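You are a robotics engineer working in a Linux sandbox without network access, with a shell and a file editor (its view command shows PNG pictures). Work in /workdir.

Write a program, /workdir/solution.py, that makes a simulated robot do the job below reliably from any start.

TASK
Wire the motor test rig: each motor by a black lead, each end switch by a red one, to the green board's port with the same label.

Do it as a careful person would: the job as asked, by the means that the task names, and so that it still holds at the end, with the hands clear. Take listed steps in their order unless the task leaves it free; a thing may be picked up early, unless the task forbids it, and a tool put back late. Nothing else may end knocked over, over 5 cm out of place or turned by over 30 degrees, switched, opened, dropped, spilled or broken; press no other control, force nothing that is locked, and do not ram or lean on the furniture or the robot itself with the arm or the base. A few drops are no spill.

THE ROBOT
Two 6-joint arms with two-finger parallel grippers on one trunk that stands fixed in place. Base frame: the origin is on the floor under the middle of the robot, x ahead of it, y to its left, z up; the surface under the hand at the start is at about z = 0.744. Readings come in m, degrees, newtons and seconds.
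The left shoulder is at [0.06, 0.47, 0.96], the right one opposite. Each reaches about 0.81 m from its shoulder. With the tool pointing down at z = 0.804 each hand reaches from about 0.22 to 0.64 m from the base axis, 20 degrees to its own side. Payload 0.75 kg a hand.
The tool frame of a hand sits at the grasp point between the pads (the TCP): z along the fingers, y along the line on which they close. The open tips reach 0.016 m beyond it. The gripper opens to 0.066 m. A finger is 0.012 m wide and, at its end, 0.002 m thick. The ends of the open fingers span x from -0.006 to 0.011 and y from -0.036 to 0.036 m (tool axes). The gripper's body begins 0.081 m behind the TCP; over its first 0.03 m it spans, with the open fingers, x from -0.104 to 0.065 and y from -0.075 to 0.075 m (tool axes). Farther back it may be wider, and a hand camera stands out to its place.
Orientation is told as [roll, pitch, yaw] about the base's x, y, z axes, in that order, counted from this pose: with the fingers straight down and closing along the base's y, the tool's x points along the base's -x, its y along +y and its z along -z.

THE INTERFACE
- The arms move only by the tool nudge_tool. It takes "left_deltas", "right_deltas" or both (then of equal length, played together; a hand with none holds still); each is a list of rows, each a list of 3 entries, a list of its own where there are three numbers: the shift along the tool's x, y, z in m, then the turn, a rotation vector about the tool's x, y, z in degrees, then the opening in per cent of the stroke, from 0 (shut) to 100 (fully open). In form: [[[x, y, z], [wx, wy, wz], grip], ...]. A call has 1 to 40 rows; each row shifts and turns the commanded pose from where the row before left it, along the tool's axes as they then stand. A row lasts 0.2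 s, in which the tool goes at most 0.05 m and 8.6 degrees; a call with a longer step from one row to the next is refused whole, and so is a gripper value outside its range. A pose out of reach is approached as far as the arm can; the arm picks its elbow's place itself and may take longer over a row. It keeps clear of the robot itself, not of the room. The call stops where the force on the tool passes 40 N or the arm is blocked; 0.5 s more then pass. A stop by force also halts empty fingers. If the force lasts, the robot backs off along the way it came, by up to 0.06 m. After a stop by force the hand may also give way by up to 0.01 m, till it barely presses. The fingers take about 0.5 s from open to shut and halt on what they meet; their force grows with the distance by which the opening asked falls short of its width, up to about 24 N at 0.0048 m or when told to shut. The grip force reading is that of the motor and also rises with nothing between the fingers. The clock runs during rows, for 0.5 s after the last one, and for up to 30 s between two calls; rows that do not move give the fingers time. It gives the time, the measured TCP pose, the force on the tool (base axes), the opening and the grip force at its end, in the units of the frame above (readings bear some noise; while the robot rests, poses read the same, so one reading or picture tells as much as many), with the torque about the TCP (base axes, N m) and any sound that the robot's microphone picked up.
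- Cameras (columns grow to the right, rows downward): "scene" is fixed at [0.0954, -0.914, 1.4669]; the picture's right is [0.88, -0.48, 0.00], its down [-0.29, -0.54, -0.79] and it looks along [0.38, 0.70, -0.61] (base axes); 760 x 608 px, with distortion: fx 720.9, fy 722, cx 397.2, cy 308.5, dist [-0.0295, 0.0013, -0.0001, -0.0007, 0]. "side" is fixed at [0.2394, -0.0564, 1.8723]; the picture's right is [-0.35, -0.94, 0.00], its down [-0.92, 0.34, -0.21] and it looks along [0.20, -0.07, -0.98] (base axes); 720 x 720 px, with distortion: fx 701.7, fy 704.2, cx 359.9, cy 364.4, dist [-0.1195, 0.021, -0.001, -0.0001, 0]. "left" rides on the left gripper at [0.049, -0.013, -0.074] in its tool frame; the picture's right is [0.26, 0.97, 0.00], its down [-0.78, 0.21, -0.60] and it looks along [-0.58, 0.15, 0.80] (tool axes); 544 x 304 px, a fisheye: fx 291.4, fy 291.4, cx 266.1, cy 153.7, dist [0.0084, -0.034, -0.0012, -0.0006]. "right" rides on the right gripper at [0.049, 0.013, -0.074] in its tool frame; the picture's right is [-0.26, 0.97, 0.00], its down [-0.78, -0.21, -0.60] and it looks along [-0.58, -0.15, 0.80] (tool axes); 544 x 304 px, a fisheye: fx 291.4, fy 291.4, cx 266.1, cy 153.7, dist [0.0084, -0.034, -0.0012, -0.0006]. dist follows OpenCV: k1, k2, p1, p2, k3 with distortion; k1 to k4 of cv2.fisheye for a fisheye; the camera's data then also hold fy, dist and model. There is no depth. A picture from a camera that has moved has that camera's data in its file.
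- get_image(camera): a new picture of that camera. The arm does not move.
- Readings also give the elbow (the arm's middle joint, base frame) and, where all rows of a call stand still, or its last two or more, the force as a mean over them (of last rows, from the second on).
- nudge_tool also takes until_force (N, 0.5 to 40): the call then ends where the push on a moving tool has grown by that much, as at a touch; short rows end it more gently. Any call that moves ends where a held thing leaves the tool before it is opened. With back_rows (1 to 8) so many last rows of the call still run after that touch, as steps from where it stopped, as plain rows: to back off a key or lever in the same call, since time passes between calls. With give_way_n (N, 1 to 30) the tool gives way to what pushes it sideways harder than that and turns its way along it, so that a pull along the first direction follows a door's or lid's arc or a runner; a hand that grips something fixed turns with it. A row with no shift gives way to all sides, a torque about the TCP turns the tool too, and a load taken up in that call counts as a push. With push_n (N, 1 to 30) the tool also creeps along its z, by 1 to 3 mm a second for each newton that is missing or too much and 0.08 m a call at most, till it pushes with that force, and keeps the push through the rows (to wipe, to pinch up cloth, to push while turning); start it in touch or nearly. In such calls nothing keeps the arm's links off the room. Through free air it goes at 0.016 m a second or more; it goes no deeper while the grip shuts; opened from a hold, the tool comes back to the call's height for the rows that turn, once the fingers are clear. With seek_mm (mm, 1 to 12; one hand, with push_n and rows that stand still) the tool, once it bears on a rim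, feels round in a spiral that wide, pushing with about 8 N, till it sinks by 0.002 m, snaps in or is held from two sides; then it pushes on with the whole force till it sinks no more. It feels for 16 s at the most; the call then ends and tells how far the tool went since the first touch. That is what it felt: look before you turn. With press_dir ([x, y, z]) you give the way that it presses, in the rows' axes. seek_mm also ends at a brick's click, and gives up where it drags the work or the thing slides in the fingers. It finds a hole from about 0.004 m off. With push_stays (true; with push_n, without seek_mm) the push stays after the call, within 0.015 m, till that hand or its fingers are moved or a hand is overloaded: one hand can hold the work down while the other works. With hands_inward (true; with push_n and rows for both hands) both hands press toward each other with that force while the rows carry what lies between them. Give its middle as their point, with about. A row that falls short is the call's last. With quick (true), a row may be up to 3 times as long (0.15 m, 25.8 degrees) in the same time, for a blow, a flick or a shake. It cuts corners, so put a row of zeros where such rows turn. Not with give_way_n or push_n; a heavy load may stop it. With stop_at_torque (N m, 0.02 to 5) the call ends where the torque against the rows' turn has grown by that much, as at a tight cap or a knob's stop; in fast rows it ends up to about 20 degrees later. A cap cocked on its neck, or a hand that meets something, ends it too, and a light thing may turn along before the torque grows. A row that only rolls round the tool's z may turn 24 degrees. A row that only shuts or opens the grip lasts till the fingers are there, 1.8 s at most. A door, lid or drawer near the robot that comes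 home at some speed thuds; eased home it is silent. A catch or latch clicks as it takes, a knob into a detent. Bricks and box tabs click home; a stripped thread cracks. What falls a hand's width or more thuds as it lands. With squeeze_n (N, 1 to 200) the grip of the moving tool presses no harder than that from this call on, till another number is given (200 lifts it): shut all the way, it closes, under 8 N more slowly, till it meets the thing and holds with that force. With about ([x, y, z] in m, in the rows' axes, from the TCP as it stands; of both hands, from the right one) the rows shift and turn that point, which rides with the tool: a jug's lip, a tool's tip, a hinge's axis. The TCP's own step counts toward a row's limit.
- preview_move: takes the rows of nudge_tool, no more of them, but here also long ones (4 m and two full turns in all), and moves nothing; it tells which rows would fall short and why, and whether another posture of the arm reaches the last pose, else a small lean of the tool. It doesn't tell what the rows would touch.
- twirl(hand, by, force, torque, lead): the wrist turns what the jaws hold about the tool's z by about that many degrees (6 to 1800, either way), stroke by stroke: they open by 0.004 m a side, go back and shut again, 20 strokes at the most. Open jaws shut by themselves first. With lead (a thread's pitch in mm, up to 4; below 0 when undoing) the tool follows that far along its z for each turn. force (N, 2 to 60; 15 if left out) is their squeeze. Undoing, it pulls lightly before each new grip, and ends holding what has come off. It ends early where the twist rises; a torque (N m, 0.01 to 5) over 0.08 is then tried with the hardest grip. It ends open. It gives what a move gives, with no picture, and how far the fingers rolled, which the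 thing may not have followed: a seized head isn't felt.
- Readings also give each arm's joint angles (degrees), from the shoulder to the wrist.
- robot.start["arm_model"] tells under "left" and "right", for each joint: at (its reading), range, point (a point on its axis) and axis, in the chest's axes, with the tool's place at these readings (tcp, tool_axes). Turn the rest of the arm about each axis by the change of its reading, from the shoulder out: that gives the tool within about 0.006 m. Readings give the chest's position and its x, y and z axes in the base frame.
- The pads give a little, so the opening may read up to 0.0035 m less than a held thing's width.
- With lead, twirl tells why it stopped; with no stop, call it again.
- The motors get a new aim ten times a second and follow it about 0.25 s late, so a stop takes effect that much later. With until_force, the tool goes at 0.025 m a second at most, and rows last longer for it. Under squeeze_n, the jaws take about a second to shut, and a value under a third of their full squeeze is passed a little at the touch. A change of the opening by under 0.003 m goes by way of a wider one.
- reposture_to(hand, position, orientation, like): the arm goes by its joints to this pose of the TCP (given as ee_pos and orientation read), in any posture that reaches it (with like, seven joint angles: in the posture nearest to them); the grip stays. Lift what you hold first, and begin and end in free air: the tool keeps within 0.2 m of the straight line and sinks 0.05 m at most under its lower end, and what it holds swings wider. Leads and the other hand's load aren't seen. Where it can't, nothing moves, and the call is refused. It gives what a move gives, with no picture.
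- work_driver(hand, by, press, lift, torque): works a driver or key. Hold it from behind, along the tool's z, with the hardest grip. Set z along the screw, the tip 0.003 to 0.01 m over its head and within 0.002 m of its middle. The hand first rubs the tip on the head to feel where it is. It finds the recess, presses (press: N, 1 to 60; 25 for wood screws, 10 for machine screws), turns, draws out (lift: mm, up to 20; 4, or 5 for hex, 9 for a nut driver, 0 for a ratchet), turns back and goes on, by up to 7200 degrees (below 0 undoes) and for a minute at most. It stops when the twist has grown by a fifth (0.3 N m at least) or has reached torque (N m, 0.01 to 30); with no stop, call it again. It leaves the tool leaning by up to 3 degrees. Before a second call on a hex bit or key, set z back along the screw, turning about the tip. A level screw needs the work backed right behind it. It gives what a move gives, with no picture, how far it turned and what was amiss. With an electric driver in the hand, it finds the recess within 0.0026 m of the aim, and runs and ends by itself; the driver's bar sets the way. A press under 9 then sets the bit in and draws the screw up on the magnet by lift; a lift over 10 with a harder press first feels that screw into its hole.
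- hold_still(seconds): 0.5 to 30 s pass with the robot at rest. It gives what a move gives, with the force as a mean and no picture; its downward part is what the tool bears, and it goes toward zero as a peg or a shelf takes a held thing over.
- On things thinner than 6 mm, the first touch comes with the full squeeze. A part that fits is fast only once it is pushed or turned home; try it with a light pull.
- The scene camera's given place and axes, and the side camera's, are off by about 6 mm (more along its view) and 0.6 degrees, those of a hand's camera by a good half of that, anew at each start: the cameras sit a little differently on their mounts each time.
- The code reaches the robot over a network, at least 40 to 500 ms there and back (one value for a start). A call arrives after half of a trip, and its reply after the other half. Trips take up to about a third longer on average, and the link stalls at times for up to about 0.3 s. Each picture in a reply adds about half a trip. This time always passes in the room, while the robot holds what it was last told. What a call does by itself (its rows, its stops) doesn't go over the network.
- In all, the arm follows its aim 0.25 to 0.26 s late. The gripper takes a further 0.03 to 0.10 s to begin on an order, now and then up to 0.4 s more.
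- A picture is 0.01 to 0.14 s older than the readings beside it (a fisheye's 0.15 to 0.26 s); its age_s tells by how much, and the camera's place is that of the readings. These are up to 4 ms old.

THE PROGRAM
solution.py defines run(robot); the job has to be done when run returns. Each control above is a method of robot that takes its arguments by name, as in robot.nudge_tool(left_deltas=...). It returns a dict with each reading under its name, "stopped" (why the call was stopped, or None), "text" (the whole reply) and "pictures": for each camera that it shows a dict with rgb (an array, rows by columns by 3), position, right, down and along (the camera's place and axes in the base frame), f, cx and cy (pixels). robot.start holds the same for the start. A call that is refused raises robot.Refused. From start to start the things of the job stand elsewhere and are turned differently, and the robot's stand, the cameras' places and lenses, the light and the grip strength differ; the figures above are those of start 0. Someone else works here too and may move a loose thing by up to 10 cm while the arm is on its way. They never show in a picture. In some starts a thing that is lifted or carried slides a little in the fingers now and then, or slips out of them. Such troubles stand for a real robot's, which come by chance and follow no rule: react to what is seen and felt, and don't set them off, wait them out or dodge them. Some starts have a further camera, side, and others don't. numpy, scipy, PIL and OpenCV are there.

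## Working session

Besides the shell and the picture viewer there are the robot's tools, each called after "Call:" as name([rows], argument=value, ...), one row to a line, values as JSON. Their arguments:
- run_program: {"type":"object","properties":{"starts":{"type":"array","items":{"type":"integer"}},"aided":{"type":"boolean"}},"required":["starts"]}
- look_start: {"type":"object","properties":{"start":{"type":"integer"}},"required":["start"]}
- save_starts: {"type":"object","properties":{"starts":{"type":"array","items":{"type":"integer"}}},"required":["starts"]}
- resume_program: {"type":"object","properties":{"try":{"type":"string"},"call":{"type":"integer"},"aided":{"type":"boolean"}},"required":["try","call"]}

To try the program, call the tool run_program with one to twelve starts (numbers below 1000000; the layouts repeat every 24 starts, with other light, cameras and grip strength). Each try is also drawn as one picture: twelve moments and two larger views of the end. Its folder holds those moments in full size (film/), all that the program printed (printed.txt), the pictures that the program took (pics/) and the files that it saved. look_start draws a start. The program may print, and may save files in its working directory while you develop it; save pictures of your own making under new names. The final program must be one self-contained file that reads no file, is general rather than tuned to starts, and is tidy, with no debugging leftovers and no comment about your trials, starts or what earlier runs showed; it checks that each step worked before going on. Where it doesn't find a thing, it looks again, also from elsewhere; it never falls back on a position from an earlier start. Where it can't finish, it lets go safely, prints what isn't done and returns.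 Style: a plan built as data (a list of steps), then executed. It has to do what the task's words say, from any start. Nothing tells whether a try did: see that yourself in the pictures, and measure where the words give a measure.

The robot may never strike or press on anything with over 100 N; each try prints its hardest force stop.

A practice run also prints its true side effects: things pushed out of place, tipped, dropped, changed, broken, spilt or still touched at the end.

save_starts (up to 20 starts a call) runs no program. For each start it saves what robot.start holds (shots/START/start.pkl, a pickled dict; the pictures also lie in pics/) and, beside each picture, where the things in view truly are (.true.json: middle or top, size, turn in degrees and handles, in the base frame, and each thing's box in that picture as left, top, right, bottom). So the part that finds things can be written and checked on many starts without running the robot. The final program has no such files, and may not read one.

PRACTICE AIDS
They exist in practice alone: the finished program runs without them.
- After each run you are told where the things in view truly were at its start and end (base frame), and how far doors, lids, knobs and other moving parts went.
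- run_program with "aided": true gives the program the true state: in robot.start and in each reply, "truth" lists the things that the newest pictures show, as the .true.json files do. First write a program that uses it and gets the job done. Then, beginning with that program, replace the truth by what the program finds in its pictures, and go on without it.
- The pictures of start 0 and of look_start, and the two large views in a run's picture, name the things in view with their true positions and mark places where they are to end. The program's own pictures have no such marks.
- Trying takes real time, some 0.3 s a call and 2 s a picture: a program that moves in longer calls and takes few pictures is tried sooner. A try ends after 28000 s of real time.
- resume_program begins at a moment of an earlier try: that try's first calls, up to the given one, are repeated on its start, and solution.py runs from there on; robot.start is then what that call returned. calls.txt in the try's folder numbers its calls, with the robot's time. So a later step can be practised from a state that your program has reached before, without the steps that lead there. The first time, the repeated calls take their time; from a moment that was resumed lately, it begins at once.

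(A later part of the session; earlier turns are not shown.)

```bash
cd /workdir && cat parts/p4_find.py | sed -n 1,70p; sed -n 1,140p dev.py
```

```text
# ---------------------------------------------------------------- finding things
def plane_grid(x0, x1, y0, y1, z, step):
    x, y = np.meshgrid(np.arange(x0, x1, step), np.arange(y0, y1, step), indexing="ij")
    return np.stack([x, y, np.full_like(x, z)], -1)


def locate_rig(views):
    """Seeks a wooden plank with a green middle on the table; gives x, y, yaw and a score."""
    step, half = 0.004, np.array([0.2, 0.4])
    grid = plane_grid(-0.05, 0.9, -1.1, 1.1, TABLE_Z + 0.012, step)
    maps, weight = np.zeros(grid.shape[:2] + (2,), np.float32), np.ones(grid.shape[:2], np.float32)
    for view in views:
        u = view.project(grid)
        r, g, b = np.moveaxis(view.sample(u), -1, 0)
        total = r + g + b + 10
        wood = np.clip(((r - b) / total - 0.13) / 0.05, -1, 1)
        green = np.clip(((g - np.maximum(r, b)) / total - 0.05) / 0.04, -1, 1)
        seen = view.shows(u) & ((total > 170) | (green > 0.5))
        maps += np.stack([wood, green], -1) * seen[..., None]
        weight += seen
    maps /= weight[..., None]
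    best = (0, 0, 0, -1)
    for yaw in np.arange(-30, 30.1, 1.5):
        x, y, _ = np.moveaxis(np.abs(plane_grid(-half[0], half[0], -half[1], half[1], 0, step) @ about(2, yaw)), -1, 0)
        within = lambda a, b: ((x < a) & (y < b)).astype(np.float32)
        board, plank = within(0.067, 0.095), within(0.08, 0.33)
        template = np.stack([2 * plank - within(0.11, 0.36) - 2 * board, 2 * board - within(0.09, 0.125)], -1)
        scores = cv2.matchTemplate(maps, template, cv2.TM_CCORR) / np.abs(template).sum()
        i, j = np.unravel_index(scores.argmax(), scores.shape)
        if scores[i, j] > best[3]:
            best = (*(grid[i, j, :2] + half), yaw, scores[i, j])
    return best


def label_hue(views, rig, label):
    """The hue of a label, as a point on the unit circle."""
    x, y, z, a, b = label
    points, total = plane_grid(x - 0.35 * a, x + 0.35 * a, y - 0.42 * b, y + 0.42 * b, z, 0.001).reshape(-1, 3), 0
    for view in views:
        u = view.project(rig(points))
        colours = view.sample(u)[view.shows(u) & unhidden(points + 0.001 * UP, rig.inv(view.pose.p))]
        total += np.sum(colours @ np.exp(2j * np.pi * np.arange(3) / 3))
    return total / (abs(total) + 1e-9)


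def match_labels(views, rig):
    """The pairs of a part's port and the board's port whose labels agree; None where they aren't made out."""
    hues, links = np.array([label_hue(views, rig, label) for label in LABELS]), []
    for wide in (False, True):
        ports = np.flatnonzero(WIDE == wide).tolist()
        board, parts = ports[:len(ports) // 2], ports[len(ports) // 2:]
        order = min(itertools.permutations(board), key=lambda order: np.abs(hues[parts] - hues[list(order)]).sum())
        links += zip(parts, order)
    return links if all(abs(hues[a]) > 0.5 and abs(hues[a] - hues[b]) < 0.4 for a, b in links) else None



def slot_lightness(view, rig, port):
    """How light a port's slot looks beside its rim, about 1 with a plug in it; None where the view doesn't tell."""
    half = 0.0057 if WIDE[port] else 0.0037
    slot = rig(PORTS[port] + plane_grid(-0.002, 0.0021, -half, half, 0, 0.001).reshape(-1, 3))
    rim = rig(PORTS[port] + [(x, y, 0) for x in (-0.0065, 0.0065) for y in np.linspace(-0.006, 0.006, 7)])
    if angle(view.pose.p - slot[0], UP) > 39 or not view.shows(view.project(np.vstack([slot, rim]))).all():
        return None
    slot, rim = (np.percentile(view.sample(view.project(points)).min(-1), (25, 75)) for points in (slot, rim))
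    return slot[1] / rim[1] if rim[0] > 0.7 * rim[1] or slot[1] > 0.8 * rim[1] else None


"""dev harness: logs to log.txt, pictures with fits, state pickles for resume"""
import sys,time,pickle,os,traceback,functools
import numpy as np, cv2, core
from core import *
np.set_printoptions(precision=1,suppress=True,linewidth=220)
LOG=None; ST=dict(n=0,last=None,fits=[],depth=0,t=0,truth=None,t0=time.time())
def log(*a):
    global LOG
    if LOG is None: LOG=open('log.txt','w',buffering=1)
    print(*a,file=LOG)
def fmt(x):
    if isinstance(x,Pose): n=x.R[:,2]; return f'P{x.p*1000}b{np.degrees(np.arctan2(n[0],n[2])):.0f}'
    if isinstance(x,Plug):
        n=x.pose.R[:,2]; return f"{'B' if x.wide else 'r'}{'e'*x.shape.on_edge}{CAL[0].rig().inv(x.middle)*1000}h{np.degrees(np.arctan2(n[1],n[0])):.0f}"
    if isinstance(x,Arm): return x.side
    if isinstance(x,Dock): return 'edge' if abs(x.mouth.R[0,0])<0.5 else 'flat'
    if isinstance(x,(tuple,list)): return '('+','.join(fmt(y) for y in x)+')'
    if isinstance(x,float): return f'{x:.3g}'
    if isinstance(x,np.ndarray): return str(x*1000) if x.size==3 else 'arr'
    if isinstance(x,Grasp): return f'G{"s" if x.straight else "m"}{x.swing}t{x.twist}c{x.cost:.1f}'
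    return str(x)
CAL=[None]; FILM=[1]; LIMIT=[4200]
class Spy:
    def __init__(s,robot): s.robot=robot; s.start=robot.start; s.Refused=robot.Refused
    def __getattr__(s,name):
        if name.startswith('__'): raise AttributeError(name)
        def f(**k):
            if time.time()-ST['t0']>LIMIT[0] and name!='get_image': raise RuntimeError('watchdog')
            r=getattr(s.robot,name)(**k); ST['n']+=1; ST['truth']=r.get('truth') or ST['truth']; ST['t']=r.get('t',ST['t'])
            if r.get('heard') or r.get('stopped'): log(f"  ! #{ST['n']} {name} heard={r.get('heard')} stopped={str(r.get('stopped')).replace('it sank and bears again, or is held from two sides; the commanded pose is now t','sank').replace('stopped in ','')[:70]}",*[v for a,v in r.items() if 'went since' in a and 'stopped' not in a])
            if name=='nudge_tool' and ('short' in r['text'] or 'reach' in r['text']): log('  TEXT',[l for l in r['text'].split('\n') if 'short' in l or 'reach' in l])
            if name in('nudge_tool','reposture_to'):
                h=k.get('hand') or ('left' if 'left_deltas' in k else 'right')
                log(f"    #{ST['n']}",name[:3],h[0],len(k.get(h+'_deltas',[])),{a:b for a,b in k.items() if a in('push_n','squeeze_n','seek_mm')} or '',r[h+'_ee_pos'],r[h+'_orientation'],'F',r[h+'_wrist_force'],'op',r[h+'_opening'],'q',r[h+'_joint angles'][4:],'t',r['t'])
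            return r
        return f
def flush():
    if ST['last']:
        n,v=ST['last']; cv2.imwrite(f'p{n:03d}.png',v.rgb[...,::-1]); im=cv2.resize(v.rgb,None,fx=2,fy=2,interpolation=cv2.INTER_CUBIC)
        for f in ST['fits']:
            for u,g,sh in zip(f.u,f.good,f.shown):
                if sh: cv2.circle(im,tuple(int(x) for x in np.round((u+.5)*2-.5)),1,(0,255,255) if g else (255,0,255),-1)
        if ST['fits']: cv2.imwrite(f'd{n:03d}.jpg',im[...,::-1])
        pickle.dump(slim(v),open(f'p{n:03d}.pkl','wb'))
    ST['last']=None; ST['fits']=[]
def slim(v): return dict(pose=v.pose,tool=v.tool,f=v.f,c=v.c,k=v.k,fingers=np.packbits(v.fingers),rig=CAL[0].rig(),truth=v.truth,n=v.n)
def loadview(d,n):
    s=pickle.load(open(f'{d}/p{n:03d}.pkl','rb')); rgb=cv2.imread(f'{d}/p{n:03d}.png')[...,::-1].copy(); R=s['pose'].R
    v=View(dict(rgb=rgb,right=R[:,0],down=R[:,1],along=R[:,2],position=s['pose'].p,f=s['f'][0],fy=s['f'][1],cx=s['c'][0],cy=s['c'][1],dist=s['k'][:4],model='fisheye'))
    v.tool=s['tool']; v.fingers=np.unpackbits(s['fingers']).reshape(rgb.shape[:2]); v.blocked=np.maximum(v.rim,cv2.dilate(v.fingers,np.ones((5,5)))); v.rigpose=s['rig']; v.truth=s['truth']; v.n=n
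    return v
def truth_near(p):
    c=[t for t in ST['truth'] or [] if 'plug' in t['name']]
    if not c: return ''
    t=min(c,key=lambda t:np.linalg.norm(np.array(t['centre'])-p)); return f"TRUE d{(np.array(t['centre'])-p)*1000} yaw {t['yaw']} tilt {t['tilt']}"
def held_truth(arm):
    h=ST['job'].hold
    if not h or h.arm is not arm or not ST['truth']: return ()
    P=arm.pose@h.pose; return truth_near(P([0,0,(NOSE-BODY)/2])),f'mine tilt {angle(P.R[:,2],-UP):.0f}'
def ortho(S,step=0.001,x0=-0.1,x1=0.34,y0=-0.56,y1=0.56):
    g=plane_grid(x0,x1,y0,y1,0.004,step); P=S.rig(g); im=np.zeros(g.shape,np.float32); best=np.full(g.shape[:2],9.)
    for v in S.views:
        u=v.project(P); d=np.where(v.shows(u),np.linalg.norm(P-v.pose.p,axis=-1),9); m=d<best; im[m]=v.sample(u,v.rgb.astype(np.float32))[m]; best=np.minimum(best,d)
    im=np.ascontiguousarray(im[::-1,::-1].astype(np.uint8))
    def px(Q):
        q=S.rig.inv(Q); return np.round(np.stack([(y1-q[...,1])/step,(x1-q[...,0])/step],-1)).astype(np.int32)
    for k,p in enumerate(S.plugs):
        c=(0,255,255) if p.wide else (255,255,0)
        cv2.line(im,tuple(px(p.middle)),tuple(px(p.pose([0,0,0.02]))),(0,0,255),1); cv2.putText(im,f'{k} {p.score:.2f}',tuple(px(p.middle)+[-20,-12]),0,0.4,c,1)
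        for q in p.lead: cv2.circle(im,tuple(px(q)),1,tuple(int(x) for x in np.random.default_rng(min(k,S.plugs.index(p.mate)) if p.mate in S.plugs else k+50).integers(80,255,3)),-1)
    return im
def hook():
    def wrap(owner,name,after):
        f=getattr(owner,name)
        @functools.wraps(f)
        def g(*a,**k):
            r=f(*a,**k); after(r,*a); return r
        setattr(owner,name,g)
    def looked(v,arm,*a):
        flush(); v.n=ST['n']; v.truth=ST['truth']; ST['last']=(ST['n'],v)
        log(f"    #{ST['n']} look {arm.side[0]}",v.rig and f'{v.rig.count} {v.rig.share:.2f} s{v.rig.strain:.0f} {v.rig.moved[:3]*1000}','pinch',CAL[0].rig().inv(v.tool(PINCH))*1000,*held_truth(arm))
    wrap(Arm,'look',looked)
    def inhand(f,v,shape,*a):
        guess=ST['job'].hold.pose
        ST['fits'].append(f); h=v.tool.inv@f.pose; log(f"   held#{v.n} b{np.degrees(np.arctan2(h.R[0,2],h.R[2,2])):.0f} pinch{h.inv(PINCH)[::2]*1000} sc {f.score:.2f}",'EDGE'*shape.on_edge,f"(guess b{np.degrees(np.arctan2(guess.R[0,2],guess.R[2,2])):.0f} {guess.inv(PINCH)[::2]*1000})")
    wrap(core,'plug_in_hand',inhand)
    def atrest(f,v,shape,guess,*a):
        ST['fits'].append(f); log(f'   rest#{v.n} {fmt(Plug(f.pose,f.model))} tilt{f.pose.R[2,1:]*57.3} moved{(f.pose.p-guess.p)*1000} sc {f.score:.2f}')
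    wrap(core,'plug_at_rest',atrest)
    def surveyed(S,job,port):
        log(f"   survey s{ST['n']:03d} views {len(S.views)} plugs {len(S.plugs)} mated {sum(p.mate is not None for p in S.plugs)} wall {S.wall:.3f} minscore {min([p.score for p in S.plugs],default=0):.2f} norig {sum(v.rig is None for v in S.views)}",[(p.tether,fmt(p)) for p in S.plugs if p.tether is not None]); cv2.imwrite(f"s{ST['n']:03d}.jpg",ortho(S)[...,::-1])
        pickle.dump(dict(views=[v.n for v in S.views],plugs=[(p.pose,p.wide) for p in S.plugs]),open(f"s{ST['n']:03d}.pkl",'wb'))
    wrap(Job,'survey',surveyed)
    def settled(r,arm,*a):
        goal=a[-1]
        log('     err',(arm.pose(PINCH)-goal(PINCH))*1000,'goal',CAL[0].rig().inv(goal(PINCH))*1000)
    wrap(Arm,'settle',settled)
    def went(r,arm,*goals):
        if FILM[0] and len(goals)>14 and ST.get('film') and ST['job'].hold and goals[-1].p[2]>1.05:
            ST['film']=0; cv2.imwrite(f"h{ST['n']:03d}.jpg",arm.robot.get_image(camera='scene')['pictures']['scene']['rgb'][...,::-1])
    wrap(Arm,'go',went)
    wrap(core,'break_in',lambda r,v,lead,c: log(f'   break#{v.n} at{CAL[0].rig().inv(c)[:2]*1000} from{CAL[0].rig().inv(lead[0])[:2]*1000} {r:.2f}'))
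    wrap(core,'slot_lightness',lambda r,v,rig,port: r is not None and r<0.75 and log(f'   slot#{v.n} {port} {r:.2f}'))
    ml=core.match_labels
    def labels(views,rig):
        r=ml(views,rig); log('   hues',len(views),np.array([np.degrees(np.angle(label_hue(views,rig,l))) for l in LABELS]),r)
        return r or (len(views)>3 and [(10,5),(11,4),(6,0),(7,2),(8,1),(9,3)])
    core.match_labels=labels
    for name in 'advance choose pick grip set_upright press_home plug_in lay_out swing_round read_labels check_ports draw_out overlap'.split():
        def make(name,f):
            def g(self,*a):
                if name=='advance':
                    pickle.dump({k:v for k,v in self.__dict__.items() if k not in('robot','arms')}|dict(arms={s:{k:v for k,v in x.__dict__.items() if k!='robot'} for s,x in self.arms.items()}),open(f"st{ST['n']:03d}.pkl",'wb'))
                if name not in('choose','overlap','grip'): log(f"> #{ST['n']} {name}{fmt(a[:1] if name=='plug_in' else a)}",f"t={ST['t']:.0f} real={time.time()-ST['t0']:.0f} filled={sorted(self.filled)}" if name=='advance' else '')
                if name=='lay_out': ST['film']=1
                try: r=f(self,*a)
                except Trouble as e:
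                    log(f"< #{ST['n']} {name} TROUBLE {e}"); ST['troubles']=ST.get('troubles',0)+(name=='advance')
                    if ST['troubles']>=ST.get('most',99): raise RuntimeError('too many troubles')
                    raise
                if name=='overlap': r and log(f"   overlap {fmt(a[1:])} {r:.2f}")
                elif r is not None: log(f"< {name} {fmt(r)}")
                if name=='lay_out': log('   lane',self.laid and self.rig.inv(self.laid[-1][[0,-1]])[:,:2].ravel()*1000)
                if name=='set_upright': h=self.hold; log(f'   upright b{swing_of(h.pose):.0f}')
                if name=='grip': h=self.hold; log('   grasp',h.arm.side,f'swing{swing_of(h.pose):.0f} tw{a[3]} roll{np.degrees(h.taken.R[2,1]):.0f}','op',h.arm.opening)
                if name=='check_ports': log('   filled',sorted(self.filled))
                if name=='read_labels': log('   links',self.links)
                return r
            return g
        if hasattr(Job,name): setattr(Job,name,make(name,getattr(Job,name)))
def start(robot,state=None):
    hook(); r=Spy(robot)
    if state:
        r.start=robot.hold_still(seconds=0.5); ST['n']=int(state[-7:-4])+1
    job=Job(r)
    if state:
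        d=pickle.load(open(state,'rb'))
        for s,x in d.pop('arms').items(): job.arms[s].__dict__.update(x)
        job.__dict__.update(d)
    CAL[0]=job.calibration; ST['job']=job
```

```bash
cd /workdir && python3 t25.py 030 2>&1 | tail -40 | cut -c1-220; cat t25.py | head -40
```

```text
030: 4 #109  P5  l lean35.7 tilt1 off [-0.2  0.4] went [-0.3 -0.6 -5.3] moved [-0.5 -0.7 -5.8]  3s
030:15 #308  P7  l lean34.5 tilt1 off [-0.1 -0.4] went [-0.4 -0.1 -3.9] moved [-0.5  0.  -3.9]  2s
030:10 #403  P10 r lean32.2 tilt0 off [-0.1  0. ] went [ 0.6 -0.5 -5.2] moved [ 0.6 -0.4 -5.4]  6s
030: 9 #384  P10 r lean37.4 tilt0 off [-0.   0.3] went [-0.3  0.9 -5.6] moved [ 0.4  0.6 -5.6]  3s
030:13 #386  P10 r lean39.5 tilt2 off [ 0.  -0.2] went [-1.1  0.2 -5.4] moved [-1.5 -0.3 -5.6]  4s
030: 0 #175  P5  r lean40)  tilt1 off [0.1 1.1] went [-0.7  0.2 -4.1] moved [-0.4  0.2 -4.1]  3s
030:10 #890  P9  r lean24.1 tilt1 off [ 0.1 -0.6] went [ 1.2 -0.3 -5.5] moved [ 1.8 -0.9 -5.7]  3s
030:13 #997  P0  l lean34.3 tilt1 off [0.1 1. ] went [ 0.2 -0.6 -4.9] moved [ 0.  -1.4 -5.3]  3s
030:20 #406  P7  l lean38.9 tilt1 off [ 0.2 -0.7] went [-0.1  0.4 -5. ] moved [ 0.1  0.5 -5.1]  4s
030:20 #926  P6  l lean27.3 tilt1 off [ 0.2 -0.8] went [ 0.   0.2 -3.9] moved [ 0.   0.5 -3.6]  4s
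030: 9 #459  P7  l lean37.3 tilt1 off [ 0.3 -1.7] went [-0.9  0.9 -5.9] moved [-1.1  0.9 -6.2]  5s
030: 3 #613  P1  r lean33.1 tilt1 off [0.3 1. ] went [-0.2  0.2 -4.9] moved [-0.2  0.7 -5.3]  4s
030: 3 #498  P2  r lean30.6 tilt1 off [0.4 0.3] went [-0.1  0.8 -5.5] moved [-0.5  1.  -5.5]  3s
030:20 #656  P6  l lean33.8 tilt1 off [ 0.4 -1.5] went [ 0.   0.6 -5. ] moved [ 0.2  0.8 -4.8]  3s
030: 9 #586  P2  r lean37.3 tilt1 off [0.4 0.3] went [ 0.1  0.7 -5.2] moved [ 0.3  0.4 -5.1]  3s
030:15 #501  P1  r lean31.7 tilt1 off [ 0.4 -0.9] went [-0.3  1.1 -5.5] moved [-0.4  2.1 -6.9]  3s
030:13 #475  P7  l lean30.8 tilt1 off [ 0.5 -1.3] went [-0.3  0.2 -4.2] moved [-0.6  0.4 -4.1]  6s
030:15 #571  P6  l lean34.9 tilt3 off [ 0.5 -1. ] went [-0.3 -0.1 -4.3] moved [-0.3  0.4 -4.5]  3s
030: 0 #1009 P3  r lean37)  tilt1 off [0.5 1. ] went [-0.6  0.2 -4.3] moved [-0.3  0.1 -4.3]  3s
030:10 #955  P3  r lean31.3 tilt1 off [0.5 0.5] went [ 0.5 -0.9 -5.7] moved [ 0.7 -1.  -5.8]  3s
030:20 #462  P2  l lean39.2 tilt2 off [ 0.5 -0.3] went [-0.2 -0.1 -5.3] moved [-0.6 -0.3 -5.2]  3s
030: 0 #469  P7  l lean37.7 tilt1 off [0.7 0. ] went [-0.4 -0.9 -5.6] moved [-0.4 -1.1 -5.4]  3s
030: 4 #366  P7  l lean33)  tilt2 off [ 0.7 -0.9] went [-0.2  0.3 -4.5] moved [-0.3  0.2 -4.4]  3s
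030: 9 #1028 P3  r lean33.4 tilt1 off [0.7 0.1] went [ 0.6  0.8 -5.4] moved [ 1.2  0.7 -5.3]  3s
030: 2 #955  P7  l lean34.8 tilt2 off [ 0.7 -0.3] went [-0.4 -0.4 -4.5] moved [-0.7 -0.2 -4.2]  3s
030: 3 #831  P9  r lean31.7 tilt1 off [0.8 0.9] went [ 0.1  0.  -2.5] moved [-0.3  0.4 -2.2]  2s
030: 9 #80   P5  r lean36.5 tilt1 off [ 0.8 -0.1] went [-0.1  1.1 -5.7] moved [ 0.5  0.9 -5.5]  3s
030:20 #337  P10 l lean36.2 tilt1 off [ 0.8 -0.2] went [-0.2 -0.1 -5.2] moved [ 0.   0.1 -5.4]  3s
030:16 #78   P5  r lean40)  tilt2 off [ 0.9 -0.6] went [-0.4 -0.2 -3.5] moved [-0.2  0.1 -3.4]  3s
030: 9 #908  P0  r lean34.3 tilt1 off [1.  1.4] went [-0.6 -0.2 -5.2] moved [-0.2 -0.7 -5.1]  6s
030:15 #624  P0  l lean38)  tilt1 off [ 1.  -0.8] went [-0.3  0.3 -5.3] moved [-0.1  0.2 -5.3]  3s
030:10 #672  P1  r lean33.2 tilt1 off [1.2 1.6] went [-0.7 -2.9 -6.9] moved [-0.4 -2.5 -6.8]  8s
030: 2 #560  P5  r lean40)  tilt6 off [1.3 2.4] went [0. 0. 0.] moved [ 1.3  0.3 -0.1] MISS 17s
030: 3 #107  P5  r lean40)  tilt1 off [1.4 0.6] went [-0.6  0.3 -5.7] moved [-0.7  0.9 -5.8]  3s
030: 9 #708  P1  r lean35.5 tilt2 off [1.4 0.9] went [-0.3  0.1 -4.4] moved [ 0.2  0.3 -4.2]  3s
030:10 #607  P8  r lean29.4 tilt1 off [ 1.5 -0.7] went [ 0.1  0.1 -5.2] moved [ 0.5  0.3 -4.8]  3s
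030: 0 #802  P6  l lean32.9 tilt0 off [ 1.6 -1.6] went [-0.2  0.7 -4.1] moved [-0.5  0.9 -4.8]  5s
030: 2 #589  P5  r lean40)  tilt7 off [1.8 2.8] went [0. 0. 0.] moved [1.2 0.2 0.1] MISS 17s
030:17 #712  P6  l lean35.5 tilt2 off [ 2.  -4.4] went [-1.8  3.6 -6.7] moved [-1.7  3.6 -6.7]  11s
030: 2 #530  P5  r lean40)  tilt6 off [2.7 0.8] went [0. 0. 0.] moved [0.6 0.9 0.8] MISS 17s
import re,sys,glob,pickle,numpy as np
from core import *
np.set_printoptions(precision=1,suppress=True,linewidth=200)
num=lambda s:np.array([float(x) for x in re.findall(r'-?\d+\.?\d*',s)])
rows=[]
for f in sorted(sum((glob.glob(f'runs/{a}*/log.txt') for a in sys.argv[1:]),[])):
    d=f[:-8]; L=open(f).read().split('\n'); pk=sorted(int(x.split('/p')[-1][:-4]) for x in glob.glob(f'{d}/p[0-9]*.pkl'))
    for i,l in enumerate(L):
        if l.startswith('> ') and 'plug_in(' in l: port=int(l.split('(')[1].split(')')[0])
        if l.startswith('   held#'): held=l
        if l.startswith('> ') and 'press_home(' in l:
            j=next((k for k in range(i,len(L)) if L[k].startswith('< press_home')),None)
            if j is None: continue
            B=L[i:j]; look=next(x for x in B if ' look ' in x); n=int(re.search(r'#(\d+)',look)[1])
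            if 'TRUE' not in look: continue
            dd=num(look.split('TRUE d')[1].split('yaw')[0])
            if np.abs(dd).max()>20: continue
            rig=pickle.load(open(f'{d}/p{n:03d}.pkl','rb'))['rig']; offs=[]
            for m in pk[::-1][:80:4]:
                for t in pickle.load(open(f'{d}/p{m:03d}.pkl','rb'))['truth'] or []:
                    if 'plug' in t['name'] and t['tilt']<4:
                        q=rig.inv(np.array(t['centre']))-PORTS-[0,0,(BODY-NOSE)/2]; k=np.linalg.norm(q,axis=1).argmin()
                        if np.linalg.norm(q[k])<0.012 and k==port: offs.append(q[k])
            e=rig.R.T@dd-(np.median(offs,0)*1000 if offs else np.nan); err=num([x for x in B if x.strip().startswith('err')][-1])[:3]
            w=[x for x in B if x.startswith('  !')]; went=num(w[-1].split('[')[-1])*1000 if w and '[' in w[-1] else np.zeros(3)
            nud=[x for x in B if ' nud ' in x]; t=[float(x.split(' t ')[-1]) for x in nud[-2:]]; p=[num(x.split('[')[1].split(']')[0]) for x in nud[-2:]]
            rows.append((e+err,went,L[j].endswith('True'),t[1]-t[0],(p[1]-p[0])*1000,f"{d[5:8]}:{d[14:]:>2} #{n:<4} P{port:<2} {look.split()[2]} lean{l.split(',')[1][:4]} tilt{look.split(' tilt ')[1].split()[0]}",e,err))
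E=np.array([r[6] for r in rows]); print(len(rows),'vision err mean',np.nanmean(E,0),'sd',np.nanstd(E,0)); E=np.array([r[7] for r in rows]); print('settle err',E.mean(0),E.std(0))
for r in sorted(rows,key=lambda r:np.nan_to_num(r[0][0],nan=-9)):
    if r[5][:3]==sys.argv[-1][:3] or not r[2] or abs(r[0][0])>2.4: print(r[5],'off',r[0][:2],'went',r[1],'moved',r[4],'' if r[2] else 'MISS',f'{r[3]:.0f}s')
pickle.dump(rows,open('press.pkl','wb'))
```

```bash
cd /workdir && grep -B1 "held#.* b-[0-9]" runs/030_*/log.txt | cut -c1-230 | head -50; grep -n "def plug_in_hand" -A28 parts/*.py | cut -c1-220
```

```text
runs/030_start10/log.txt-    #348 look r 396 0.79 s0 [ 0.4  0.  -0.3] pinch [-41.4 143.   89.6] TRUE d[-2.6 -0.5 -0.3] yaw 91.0 tilt 5 mine tilt 2
runs/030_start10/log.txt:   held#348 b-27 pinch[  7.8 -16. ] sc 0.71  (guess b35 [  1.4 -14.3])
--
runs/030_start13/log.txt-    #942 look l 259 0.67 s0 [-0.2 -0.  -0.1] pinch [-70.6  63.2 139.3] TRUE d[-3.4  2.3  3.2] yaw -89.0 tilt 8 mine tilt 11
runs/030_start13/log.txt:   held#942 b-39 pinch[  8.  -18.1] sc 0.67  (guess b25 [ -1.8 -16.5])
--
runs/030_start16/log.txt-    #261 look r 306 0.75 s2 [-0.6  0.4 -0.2] pinch [ -51.7 -144.5   94.9] TRUE d[ 82.8  94.6 -54.1] yaw -89.0 tilt 1 mine tilt 15
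runs/030_start16/log.txt:   held#261 b-35 pinch[ 10.3 -17.5] sc 0.66  (guess b14 [  4.  -14.1])
--
runs/030_start16/log.txt-    #365 look r 386 0.76 s0 [ 0.2 -0.2  0.2] pinch [-40.6 141.6  93.7] TRUE d[-5.   0.3  0.3] yaw 91.0 tilt 9 mine tilt 5
runs/030_start16/log.txt:   held#365 b-38 pinch[  7.1 -15. ] sc 0.69  (guess b33 [ -0.2 -14.5])
--
runs/030_start16/log.txt-    #416 look r 370 0.76 s2 [ 0.4 -0.   1. ] pinch [-40.  144.2  92.2] TRUE d[-3.7  0.3  0.1] yaw 92.0 tilt 0 mine tilt 1
runs/030_start16/log.txt:   held#416 b-35 pinch[  9.8 -15.1] sc 0.78  (guess b37 [ -0.7 -12.5])
--
runs/030_start16/log.txt-    #482 look r 329 0.76 s2 [ 0.2 -0.7 -0.1] pinch [-29.2 145.4  99.1] TRUE d[-4.7  0.4  0.1] yaw 91.0 tilt 26 mine tilt 26
runs/030_start16/log.txt:   held#482 b-38 pinch[ 10.4 -13.6] sc 0.68  (guess b64 [  1.1 -15.8])
--
runs/030_start2/log.txt-    #344 look r 440 0.80 s0 [ 0.1  0.2 -0. ] pinch [-42.8 140.7  91.1] TRUE d[ 1.9 -0.7  0.3] yaw 91.0 tilt 3 mine tilt 4
runs/030_start2/log.txt:   held#344 b-25 pinch[  7.6 -15.4] sc 0.70  (guess b32 [  2.3 -14.8])
--
runs/030_start4/log.txt-    #672 look l 236 0.61 s1 [-0.5 -0.1 -0.4] pinch [-73.4  64.5 144. ] TRUE d[-1.4  3.6 -0.3] yaw -90.0 tilt 5 mine tilt 4
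runs/030_start4/log.txt:   held#672 b-27 pinch[  6.8 -17. ] sc 0.66  (guess b31 [  2.1 -14.7])
--
runs/030_start9/log.txt-    #532 look r 353 0.74 s1 [-0.   0.1 -0.4] pinch [-82.  -26.5 147.3] TRUE d[-3.1  1.6  0.5] yaw -89.0 tilt 17 mine tilt 11
runs/030_start9/log.txt:   held#532 b-39 pinch[  7.1 -18.1] sc 0.65  (guess b25 [  4.3 -17.7])
--
runs/030_start9/log.txt-    #819 look r 408 0.66 s1 [-0.2  0.2 -0.3] pinch [-78.   54.8 140. ] TRUE d[-0.1  1.2 -1.9] yaw -89.0 tilt 8 mine tilt 13
runs/030_start9/log.txt:   held#819 b-38 pinch[  8.7 -18.3] sc 0.72  (guess b21 [  3.7 -12.9])
parts/p2_models.py:155:def plug_in_hand(view, shape, guesses, likely):
parts/p2_models.py-156-    """Seeks the held plug round some guesses in the tool's frame, favouring those near the likely one."""
parts/p2_models.py-157-    view.blocked = view.rim
parts/p2_models.py-158-    steps = np.arange(-0.006, 0.0061, 0.0006)
parts/p2_models.py-159-    shifts = np.array([(x, 0, z) for x in steps for z in steps]) @ view.tool.R.T
parts/p2_models.py-160-    nose = view.tool.R @ likely.R[:, 2]
parts/p2_models.py-161-    doubt = lambda guess, shifts: 0.04 * np.sum((shifts / 0.006) ** 2, -1) + 0.001 * min(angle(guess.R[:, 2], nose), 20)
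parts/p2_models.py-162-    covariance = spread([0.001, 0.0004, 0.001], [1.5, 4, 1.5], view.tool.R)
parts/p2_models.py-163-    return seek_plug(view, shape.shaded, [view.tool @ guess for guess in guesses], shifts, covariance, (3, 2, 2), doubt)
parts/p2_models.py-164-
parts/p2_models.py-165-
parts/p2_models.py-166-def plug_at_rest(view, shape, guess, within):
parts/p2_models.py-167-    """Seeks a lying plug round a guess: as it was thought to lie, else rolled over or tilted."""
parts/p2_models.py-168-    shifts, middle = plane_grid(-within, within, -within, within, 0, 0.0009).reshape(-1, 3), guess([0, 0, -0.01])
parts/p2_models.py-169-    other, fits = SHAPES[shape.wide, not shape.on_edge], []
parts/p2_models.py-170-    for model, doubt in ((shape, 0), (other, 0.03)):
parts/p2_models.py-171-        guesses = [guess.turned(about(2, a), middle).shifted((model.thick - shape.thick) / 2 * UP) for a in np.arange(-1, 1.1, 0.5) * within * 1300]
parts/p2_models.py-172-        fits.append((seek_plug(view, model, guesses, shifts, spread([0.0015, 0.002, 0.002], [6, 5, 5], guess.R), (6, 4, 3, 2, 2)), doubt))
parts/p2_models.py-173-        if fits[0][0].score > 0.8:
parts/p2_models.py-174-            break
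parts/p2_models.py-175-    if max(fit.score for fit, _ in fits) < 0.65:
parts/p2_models.py-176-        guesses = [guess.turned(guess.R @ about(1, a) @ about(2, b) @ guess.R.T, middle).shifted(0.00015 * max(abs(a), abs(b)) * UP)
parts/p2_models.py-177-                   for a in (-35, -18, 0, 18, 35) for b in (-25, 0, 25)]
parts/p2_models.py-178-        fits += [(seek_plug(view, model, guesses, shifts, spread(0.003, 10), (8, 6, 4, 3, 2, 2)), 0.04) for model in (shape, other)]
parts/p2_models.py-179-    return max(fits, key=lambda entry: entry[0].score - entry[1])[0]
```

```bash
cd /workdir && cat parts/p5_leads.py
```

```text
def find_wall(views, rig):
    """How far beyond the rig's middle the table ends at the wall."""
    grid = plane_grid(0.12, 0.5, -0.45, 0.45, 0, 0.002)[:, ::5]
    steps = []
    for view in views:
        u = view.project(rig(grid))
        colour = np.where(view.shows(u)[..., None], np.log(view.sample(u) + 10), np.nan)
        hue = colour - colour.mean(-1, keepdims=True)
        steps.append(hue[6:] - hue[:-6])
    steps = np.concatenate(steps, 1)
    seen = np.isfinite(steps[..., 0])
    size = np.array([np.linalg.norm(np.median(s[ok], 0)) if ok.sum() > 20 else 0 for s, ok in zip(steps, seen)])
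    size = np.convolve(size, np.ones(5) / 5, "same")
    return float(grid[size.argmax() + 3, 0, 0])


def cover_rig(view, rig, filled):
    """Marks where the picture shows the rig's parts and the plugs that are in their ports."""
    cover = np.zeros(view.blocked.shape, np.uint8)
    for x, y, z, a, b in list(SOLIDS[2:]) + [(*PORTS[i, :2], PORTS[i, 2] + BODY, 0.013, 0.019) for i in filled]:
        corners = [(x + i * a / 2, y + j * b / 2, h) for i in (-1, 1) for j in (-1, 1) for h in (PLANK_Z, z)]
        cv2.fillConvexPoly(cover, cv2.convexHull(np.round(view.project(rig(corners))).astype(np.int32)), 1)
    return cv2.dilate(cover, np.ones((3, 3))).astype(np.float32)


class Plug:
    """A loose plug, with its lead's line and the plug or the port at the other end where these are known."""
    def __init__(self, pose, shape, score=0.0):
        self.pose, self.shape, self.score, self.wide = pose, shape, score, shape.wide
        self.mate, self.tether, self.lead = None, None, np.zeros((0, 3))

    @property
    def middle(self):
        return self.pose([0, 0, -BODY / 2])

    @property
    def root(self):
        return self.pose([0, 0, -BODY])

    @property
    def ends(self):
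        return [self, self.mate] if self.mate else [self]

    @property
    def sure_lead(self):
        """The lead's line, or its first half where it couldn't be followed to its other end."""
        return self.lead if self.mate else self.lead[:len(self.lead) // 2 + 1]

    @property
    def line(self):
        """Points along the lead and its plugs."""
        tips = [end.pose([0, 0, NOSE]) for end in self.ends]
        return finely(np.vstack([tips[0], self.root, self.lead] + tips[1:]), 0.004)

    def meets(self, lead):
        _, y, z = self.pose.inv(finely(lead)).T
        return np.any((np.abs(y) < self.shape.width / 2 - 0.002) & (z > -BODY) & (z < 0.003))


def finely(line, step=0.001):
    """Points at even steps along a line."""
    run = np.r_[0, np.cumsum(np.linalg.norm(np.diff(line, axis=0), axis=1))]
    return np.column_stack([np.interp(np.arange(0, run[-1], step), run, axis) for axis in line.T])


def gaps_between(line, other):
    """How far each point of a line is from another line, seen from above."""
    return np.linalg.norm(line[:, None, :2] - other[:, :2], axis=2).min(1)


def crossings(lead, other):
    """Where two leads meet, seen from above."""
    line, points = finely(lead), []
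    gaps = gaps_between(line, finely(other))
    for _ in range(3):
        if gaps.min() < 0.002:
            points.append(np.r_[line[gaps.argmin(), :2], TABLE_Z + 0.005])
            gaps[np.linalg.norm((line - points[-1])[:, :2], axis=1) < 0.06] = 1
    return points


def break_in(view, lead, point):
    """How much a lead's look changes near a point: little where it lies on top, much where it is crossed."""
    line = finely(lead, 0.0005) * [1, 1, 0] + point[2] * UP
    at = np.linalg.norm(line - point, axis=1).argmin()
    part = np.arange(max(at - 56, 3), min(at + 57, len(line) - 3))
    s = (part - at) / 56
    smooth = np.polynomial.polynomial.polyval(s, np.polynomial.polynomial.polyfit(s, line[part], 2)).T
    sideways, offsets = cross(unit(np.gradient(smooth, axis=0)), UP), np.arange(-40, 41) * 0.00025
    u = view.project(smooth[:, None] + offsets[:, None] * sideways[:, None])
    strip, shown = np.log(view.sample(u) + 10), view.shows(u[:, 40])
    if shown.mean() < 0.7:
        return np.nan
    band = np.clip((np.abs(np.arange(-11, 12)) - 7.0) / 1.5, -0.6, 1)
    likeness = cv2.filter2D(strip[..., 1], -1, (band - band.mean())[None])
    bends = np.array(list(itertools.product(range(-12, 13), range(-12, 13, 2), range(-8, 9, 2))))
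    courses = np.round(40 + bends @ [s ** 0, s, s * s]).astype(int)
    rows = np.arange(len(s))
    course = courses[(likeness[rows, courses].mean(1) - 0.002 * np.abs(bends).sum(1)).argmax()]
    colour = cv2.blur(cv2.blur(strip, (5, 1))[rows, course], (1, 3))[shown]
    change = (colour - np.median(colour[np.abs(s[shown]) > 0.4], 0))[np.abs(s[shown]) < 0.5]
    return float(np.max(np.abs(change[:, 0] - change[:, 1]) + np.maximum(-change.mean(1), 0), initial=0))


class Survey:
    """The loose plugs and their leads, as some pictures of the table show them."""
    STEP, LENGTH = 0.008, {True: 0.336, False: 0.306}

    def __init__(self, views, rig, wall, filled):
        self.views, self.rig, self.wall, self.plugs, self.close_views = views, rig, wall, [], []
        for view in views:
            view.cover = cover_rig(view, rig, filled)
            red, green = view.img[..., 0], view.img[..., 1]
            around = cv2.morphologyEx(green, cv2.MORPH_CLOSE, cv2.getStructuringElement(cv2.MORPH_ELLIPSE, (11, 11)))
            dark, ruddy = (around - green) / (around + 20), np.clip(((red - green) / (red + green + 10) - 0.1) / 0.08, 0, 1)
            view.leads = {True: dark * (1 - ruddy), False: dark * ruddy}
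        points, white = self.whiteness()
        tried = np.zeros((0, 3))
        for _ in range(2):
            soft = cv2.GaussianBlur(white, (0, 0), 2.0)
            peaks = (soft > 0.13) & (soft == cv2.dilate(soft, np.ones((7, 7))))
            spots = points[peaks][np.argsort(-soft[peaks] * np.where(rig.inv(points[peaks])[:, 0] < 0.02, 0.5, 1))]
            spots = [spot for spot in spots if np.linalg.norm(tried - spot, axis=1).min(initial=1) > 0.003][:24]
            tried = np.vstack([tried] + spots)
            for plug in sorted(filter(None, map(self.plug_at, spots)), key=lambda plug: -plug.score):
                if plug.score > 0.64 and all(np.linalg.norm(plug.middle - other.middle) > 0.0115 for other in self.plugs):
                    self.plugs.append(plug)
                    _, y, z = np.moveaxis(plug.pose.inv(points), -1, 0)
                    white[(np.abs(y) < plug.shape.width / 2 + 0.003) & (z > -BODY - 0.003) & (z < NOSE + 0.003)] = 0

    def whiteness(self):
        """A map of the table that shows where something solid is lighter than its ground."""
        grid = plane_grid(-0.14, self.wall - 0.005, -0.7, 0.7, 0.008, 0.002)
        grid[..., 2] += np.minimum(floor_height(grid), PLANK_Z)
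        points, white = self.rig(grid), np.zeros(grid.shape[:2], np.float32)
        for view in self.views:
            u = view.project(points)
            shown = view.shows(u) & (np.linalg.norm(points - view.pose.p, axis=-1) < 0.6)
            if shown.any():
                light = view.sample(u).min(-1)
                ground = cv2.medianBlur(np.where(shown, light, np.median(light[shown])).astype(np.uint8), 35)
                ratio = np.clip(light / (ground + 1.0) - 1, 0, 0.6) * shown * (view.sample(u, view.cover) < 0.5)
                white = np.maximum(white, cv2.morphologyEx(ratio.astype(np.float32), cv2.MORPH_OPEN, cv2.getStructuringElement(cv2.MORPH_ELLIPSE, (5, 5))))
        return points, white

    def lead_sign(self, points, wide):
        """From -1 where the pictures show no lead of that colour at the points to 1 where they do."""
        total, count = np.zeros(len(points)), np.zeros(len(points))
        for view in self.views:
            if view.shows(view.project(points[::max(len(points) // 60, 1)])).any():
                u, away = view.project(points), points - view.pose.p
                weight = view.shows(u) * (view.sample(u, view.cover) < 0.5) / np.einsum("ij,ij->i", away, away) ** 2
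                total += weight * np.clip(view.sample(u, view.leads[wide]) / 0.2 - 1, -1, 1)
                count += weight
        return total / (count + 1)

    def best_views(self, point):
        star = np.array([(1, 0, 0), (-1, 0, 0), (0, 1, 0), (0, -1, 0), (0, 0, 0)])
        shares = [view.shows(view.project(point + 0.014 * star)).mean() - np.linalg.norm(point - view.pose.p) for view in self.views]
        return [self.views[i] for i in np.argsort(shares)[::-1][:2] if shares[i] > max(shares) - 0.15]

    def plug_at(self, spot):
        """The plug that explains a white spot best, or None."""
        views = self.best_views(spot)
        light = views[0].sample(views[0].project(spot + plane_grid(-0.002, 0.0021, -0.002, 0.0021, 0, 0.001))).min(-1)
        if np.percentile(light, 10) < 0.65 * light.max():
            return None
        spot = np.r_[spot[:2], TABLE_Z + min(floor_height(self.rig.inv(spot)), BOARD_Z)]
        headings, guesses = np.radians(np.arange(0, 360, 10)), []
        tails = spot + 0.005 * UP - np.arange(0.015, 0.034, 0.002)[:, None] * np.array([lying(h)[:, 2] for h in headings])[:, None]
        shifts = plane_grid(-0.006, 0.0061, -0.006, 0.0061, 0, 0.0015).reshape(-1, 3)
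        for wide in (True, False):
            signs = self.lead_sign(tails.reshape(-1, 3), wide).reshape(len(headings), -1).mean(1)
            leads = [i for i in np.argsort(-signs) if signs[i] > -0.6 and signs[i] >= max(signs[i - 1], signs[(i + 1) % 36])]
            for i, off, on_edge in itertools.product(leads[:4], (-0.3, 0, 0.3), {False, wide}):
                shape, R = SHAPES[wide, on_edge], lying(headings[i] + off)
                pose = Pose(R, spot + R @ [shape.thick / 2, 0, 0.008])
                scores = np.mean([edge_scores(view, shape, pose, shifts) for view in views], 0)
                guesses.append((scores.max(), shape, pose.shifted(shifts[scores.argmax()])))
        plugs = []
        for _, shape, pose in sorted(guesses, key=lambda guess: -guess[0])[:4]:
            fit = Fit(views, shape, pose, spread([0.001, 0.002, 0.002], [10, 3, 3], pose.R), (3, 2, 2), pose([0, 0, -0.008]))
            stubs = [fit.pose([(-0.1 * s, bend * s, -BODY - s) for s in np.arange(0.004, 0.021, 0.002)]) for bend in np.arange(-0.3, 0.31, 0.1)]
            stub = self.lead_sign(np.vstack(stubs), shape.wide).reshape(len(stubs), -1).mean(1).max()
            top = np.median(views[0].sample(views[0].project(fit.pose(shape.top))), 0)
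            plugs.append(Plug(fit.pose, shape, fit.score + 0.08 * stub - 0.03 * shape.on_edge - 2 * max(0.78 - top.min() / top.max(), 0)))
        return max(plugs, key=lambda plug: plug.score, default=None)

    def trace(self, plug, port=None):
        """Follows a plug's lead over its length, towards a port if one is given; gives ways and their scores."""
        length = self.LENGTH[plug.wide] - (self.STEP if port is None else 0.045)
        count = int(round(length / self.STEP))
        step, to_rig = length / count, self.rig.inv
        ways, heads, scores = to_rig(plug.root)[None, None], -(to_rig.R @ plug.pose.R[:, 2])[None], np.zeros(1)
        bends = np.array([(a, b) for a in (-0.36, -0.2, -0.08, 0, 0.08, 0.2, 0.36) for b in (-0.25, 0, 0.25)])
        for left in step * np.arange(count)[::-1]:
            sides = unit(cross(heads, UP) + 1e-6)
            turned = unit(heads[:, None] + bends[:, :1] * sides[:, None] + bends[:, 1:] * cross(sides, heads)[:, None]).reshape(-1, 3)
            parent = np.repeat(np.arange(len(heads)), len(bends))
            last = ways[parent, -1]
            points = last + step * turned
            floor = np.minimum(floor_height(points), np.minimum(last[:, 2] + 0.002, BOARD_Z)) + LEAD_RADIUS
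            points[:, 2] = np.maximum(points[:, 2], floor)
            turned = unit(points - last)
            aloft = np.minimum((points[:, 2] - floor) / 0.015, 1) * (0.5 if port is None or left > 0.22 else 0.05)
            gained = scores[parent] - aloft - 5 * np.sum((turned - heads[parent]) ** 2, 1)
            short = np.zeros(len(points))
            if port is not None:
                short = np.maximum(np.linalg.norm(points - PORTS[port] - (BODY + 0.035) * UP, axis=1) - 0.9 * left - 0.015, 0) / 0.003
            order = np.argsort(short - gained)
            _, first = np.unique(np.round(points[order] / [0.0015, 0.0015, 0.003]) @ [1, 1e3, 1e6], return_index=True)
            keep = order[first]
            probes = self.rig(np.vstack([points[keep], (points[keep] + last[keep]) / 2]))
            gained[keep] += self.lead_sign(probes, plug.wide).reshape(2, -1).mean(0)
            keep = keep[np.argsort((short - gained)[keep])[:200]]
            ways, heads, scores = np.concatenate([ways[parent[keep]], points[keep, None]], 1), turned[keep], gained[keep]
        return self.rig(ways), heads @ self.rig.R.T, scores - short[keep]

    def pair(self, wide, tethers, bystanders):
        """Pairs the plugs of one kind by their leads, with each other and with the ports that hold a lead's one end.

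        Each such port comes with the way along the rig that its lead should take. A plug that lies
        where one of another lead lay before is believed to hang on a port only if its lead shows well."""
        plugs = [plug for plug in self.plugs if plug.wide == wide]
        links, alone, ways = np.full((len(plugs),) * 2, -99.0), np.zeros(len(plugs)), {}
        for i, plug in enumerate(plugs):
            lines, heads, scores = self.trace(plug)
            alone[i], plug.lead = max(scores.max() / 2 - 6, 0), lines[scores.argmax()]
            for j, other in enumerate(plugs):
                miss = other.pose.inv(lines[:, -1]) + [0, 0, BODY + self.STEP]
                closed = scores - np.linalg.norm(miss / [0.004, 0.002, 0.003], axis=1) - 10 * (1 - heads @ other.pose.R[:, 2])
                links[i, j], ways[i, j] = closed.max(), lines[closed.argmax()]
        both = 0.75 * np.maximum(links, links.T) + 0.25 * np.minimum(links, links.T)

        @functools.cache
        def match(rest):
            if not rest:
                return 0.0, []
            i, options = rest[0], []
            for j in rest:
                score, pairs = match(tuple(k for k in rest if k not in (i, j)))
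                options.append((score + alone[i], pairs) if i == j else (score + both[i, j], pairs + [(i, j)]))
            return max(options)

        hung = {(port, None): (-7, None) for port in tethers}
        for port, (i, plug) in itertools.product(tethers, enumerate(plugs)):
            if np.linalg.norm(plug.root - self.rig(PORTS[port])) < self.LENGTH[wide] + 0.02:
                lines, _, scores = self.trace(plug, port)
                doubt = 12 * any(np.linalg.norm(plug.middle - spot) < 0.008 for spot in bystanders)
                doubt += 2 * (tethers[port] * (self.rig.inv(plug.middle)[1] - PORTS[port, 1]) < 0)
                hung[port, i] = max(scores.max() / 2, alone[i]) + 0.05 * scores.max() - doubt, lines[scores.argmax()]
        choices = itertools.product(*([i for other, i in hung if other == port] for port in tethers))
        choices = [choice for choice in choices if all(i is None or choice.count(i) == 1 for i in choice)]
        rest = lambda choice: match(tuple(i for i in range(len(plugs)) if i not in choice))
        choice = max(choices, key=lambda choice: rest(choice)[0] + sum(hung[key][0] for key in zip(tethers, choice)))
        for port, i in zip(tethers, choice):
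            if i is not None:
                plugs[i].tether, plugs[i].lead = port, hung[port, i][1]
        for pair in rest(choice)[1]:
            for i, j in (pair, pair[::-1]):
                plugs[i].mate, plugs[i].lead = plugs[j], ways[i, j] if links[i, j] >= links[j, i] else ways[j, i][::-1]

    def hanging_on(self, port):
        return next((plug for plug in self.plugs if plug.tether == port), None)

    def leads(self):
        """One plug of each lead that is loose at both ends."""
        return [plug for i, plug in enumerate(self.plugs) if plug.mate not in self.plugs[:i] and plug.tether is None]

    def covered(self, plug):
        """Whether a lead shows on the plug's top."""
        view, half = self.best_views(plug.middle)[0], plug.shape.width / 2 - 0.002
        top = plane_grid(-half, half, -BODY + 0.003, -0.002, plug.shape.thick / 2, 0.001)[..., [2, 0, 1]]
        light = view.sample(view.project(plug.pose(top))).min(-1)
        return np.mean(light < 0.62 * np.percentile(light, 80)) > 0.08
```

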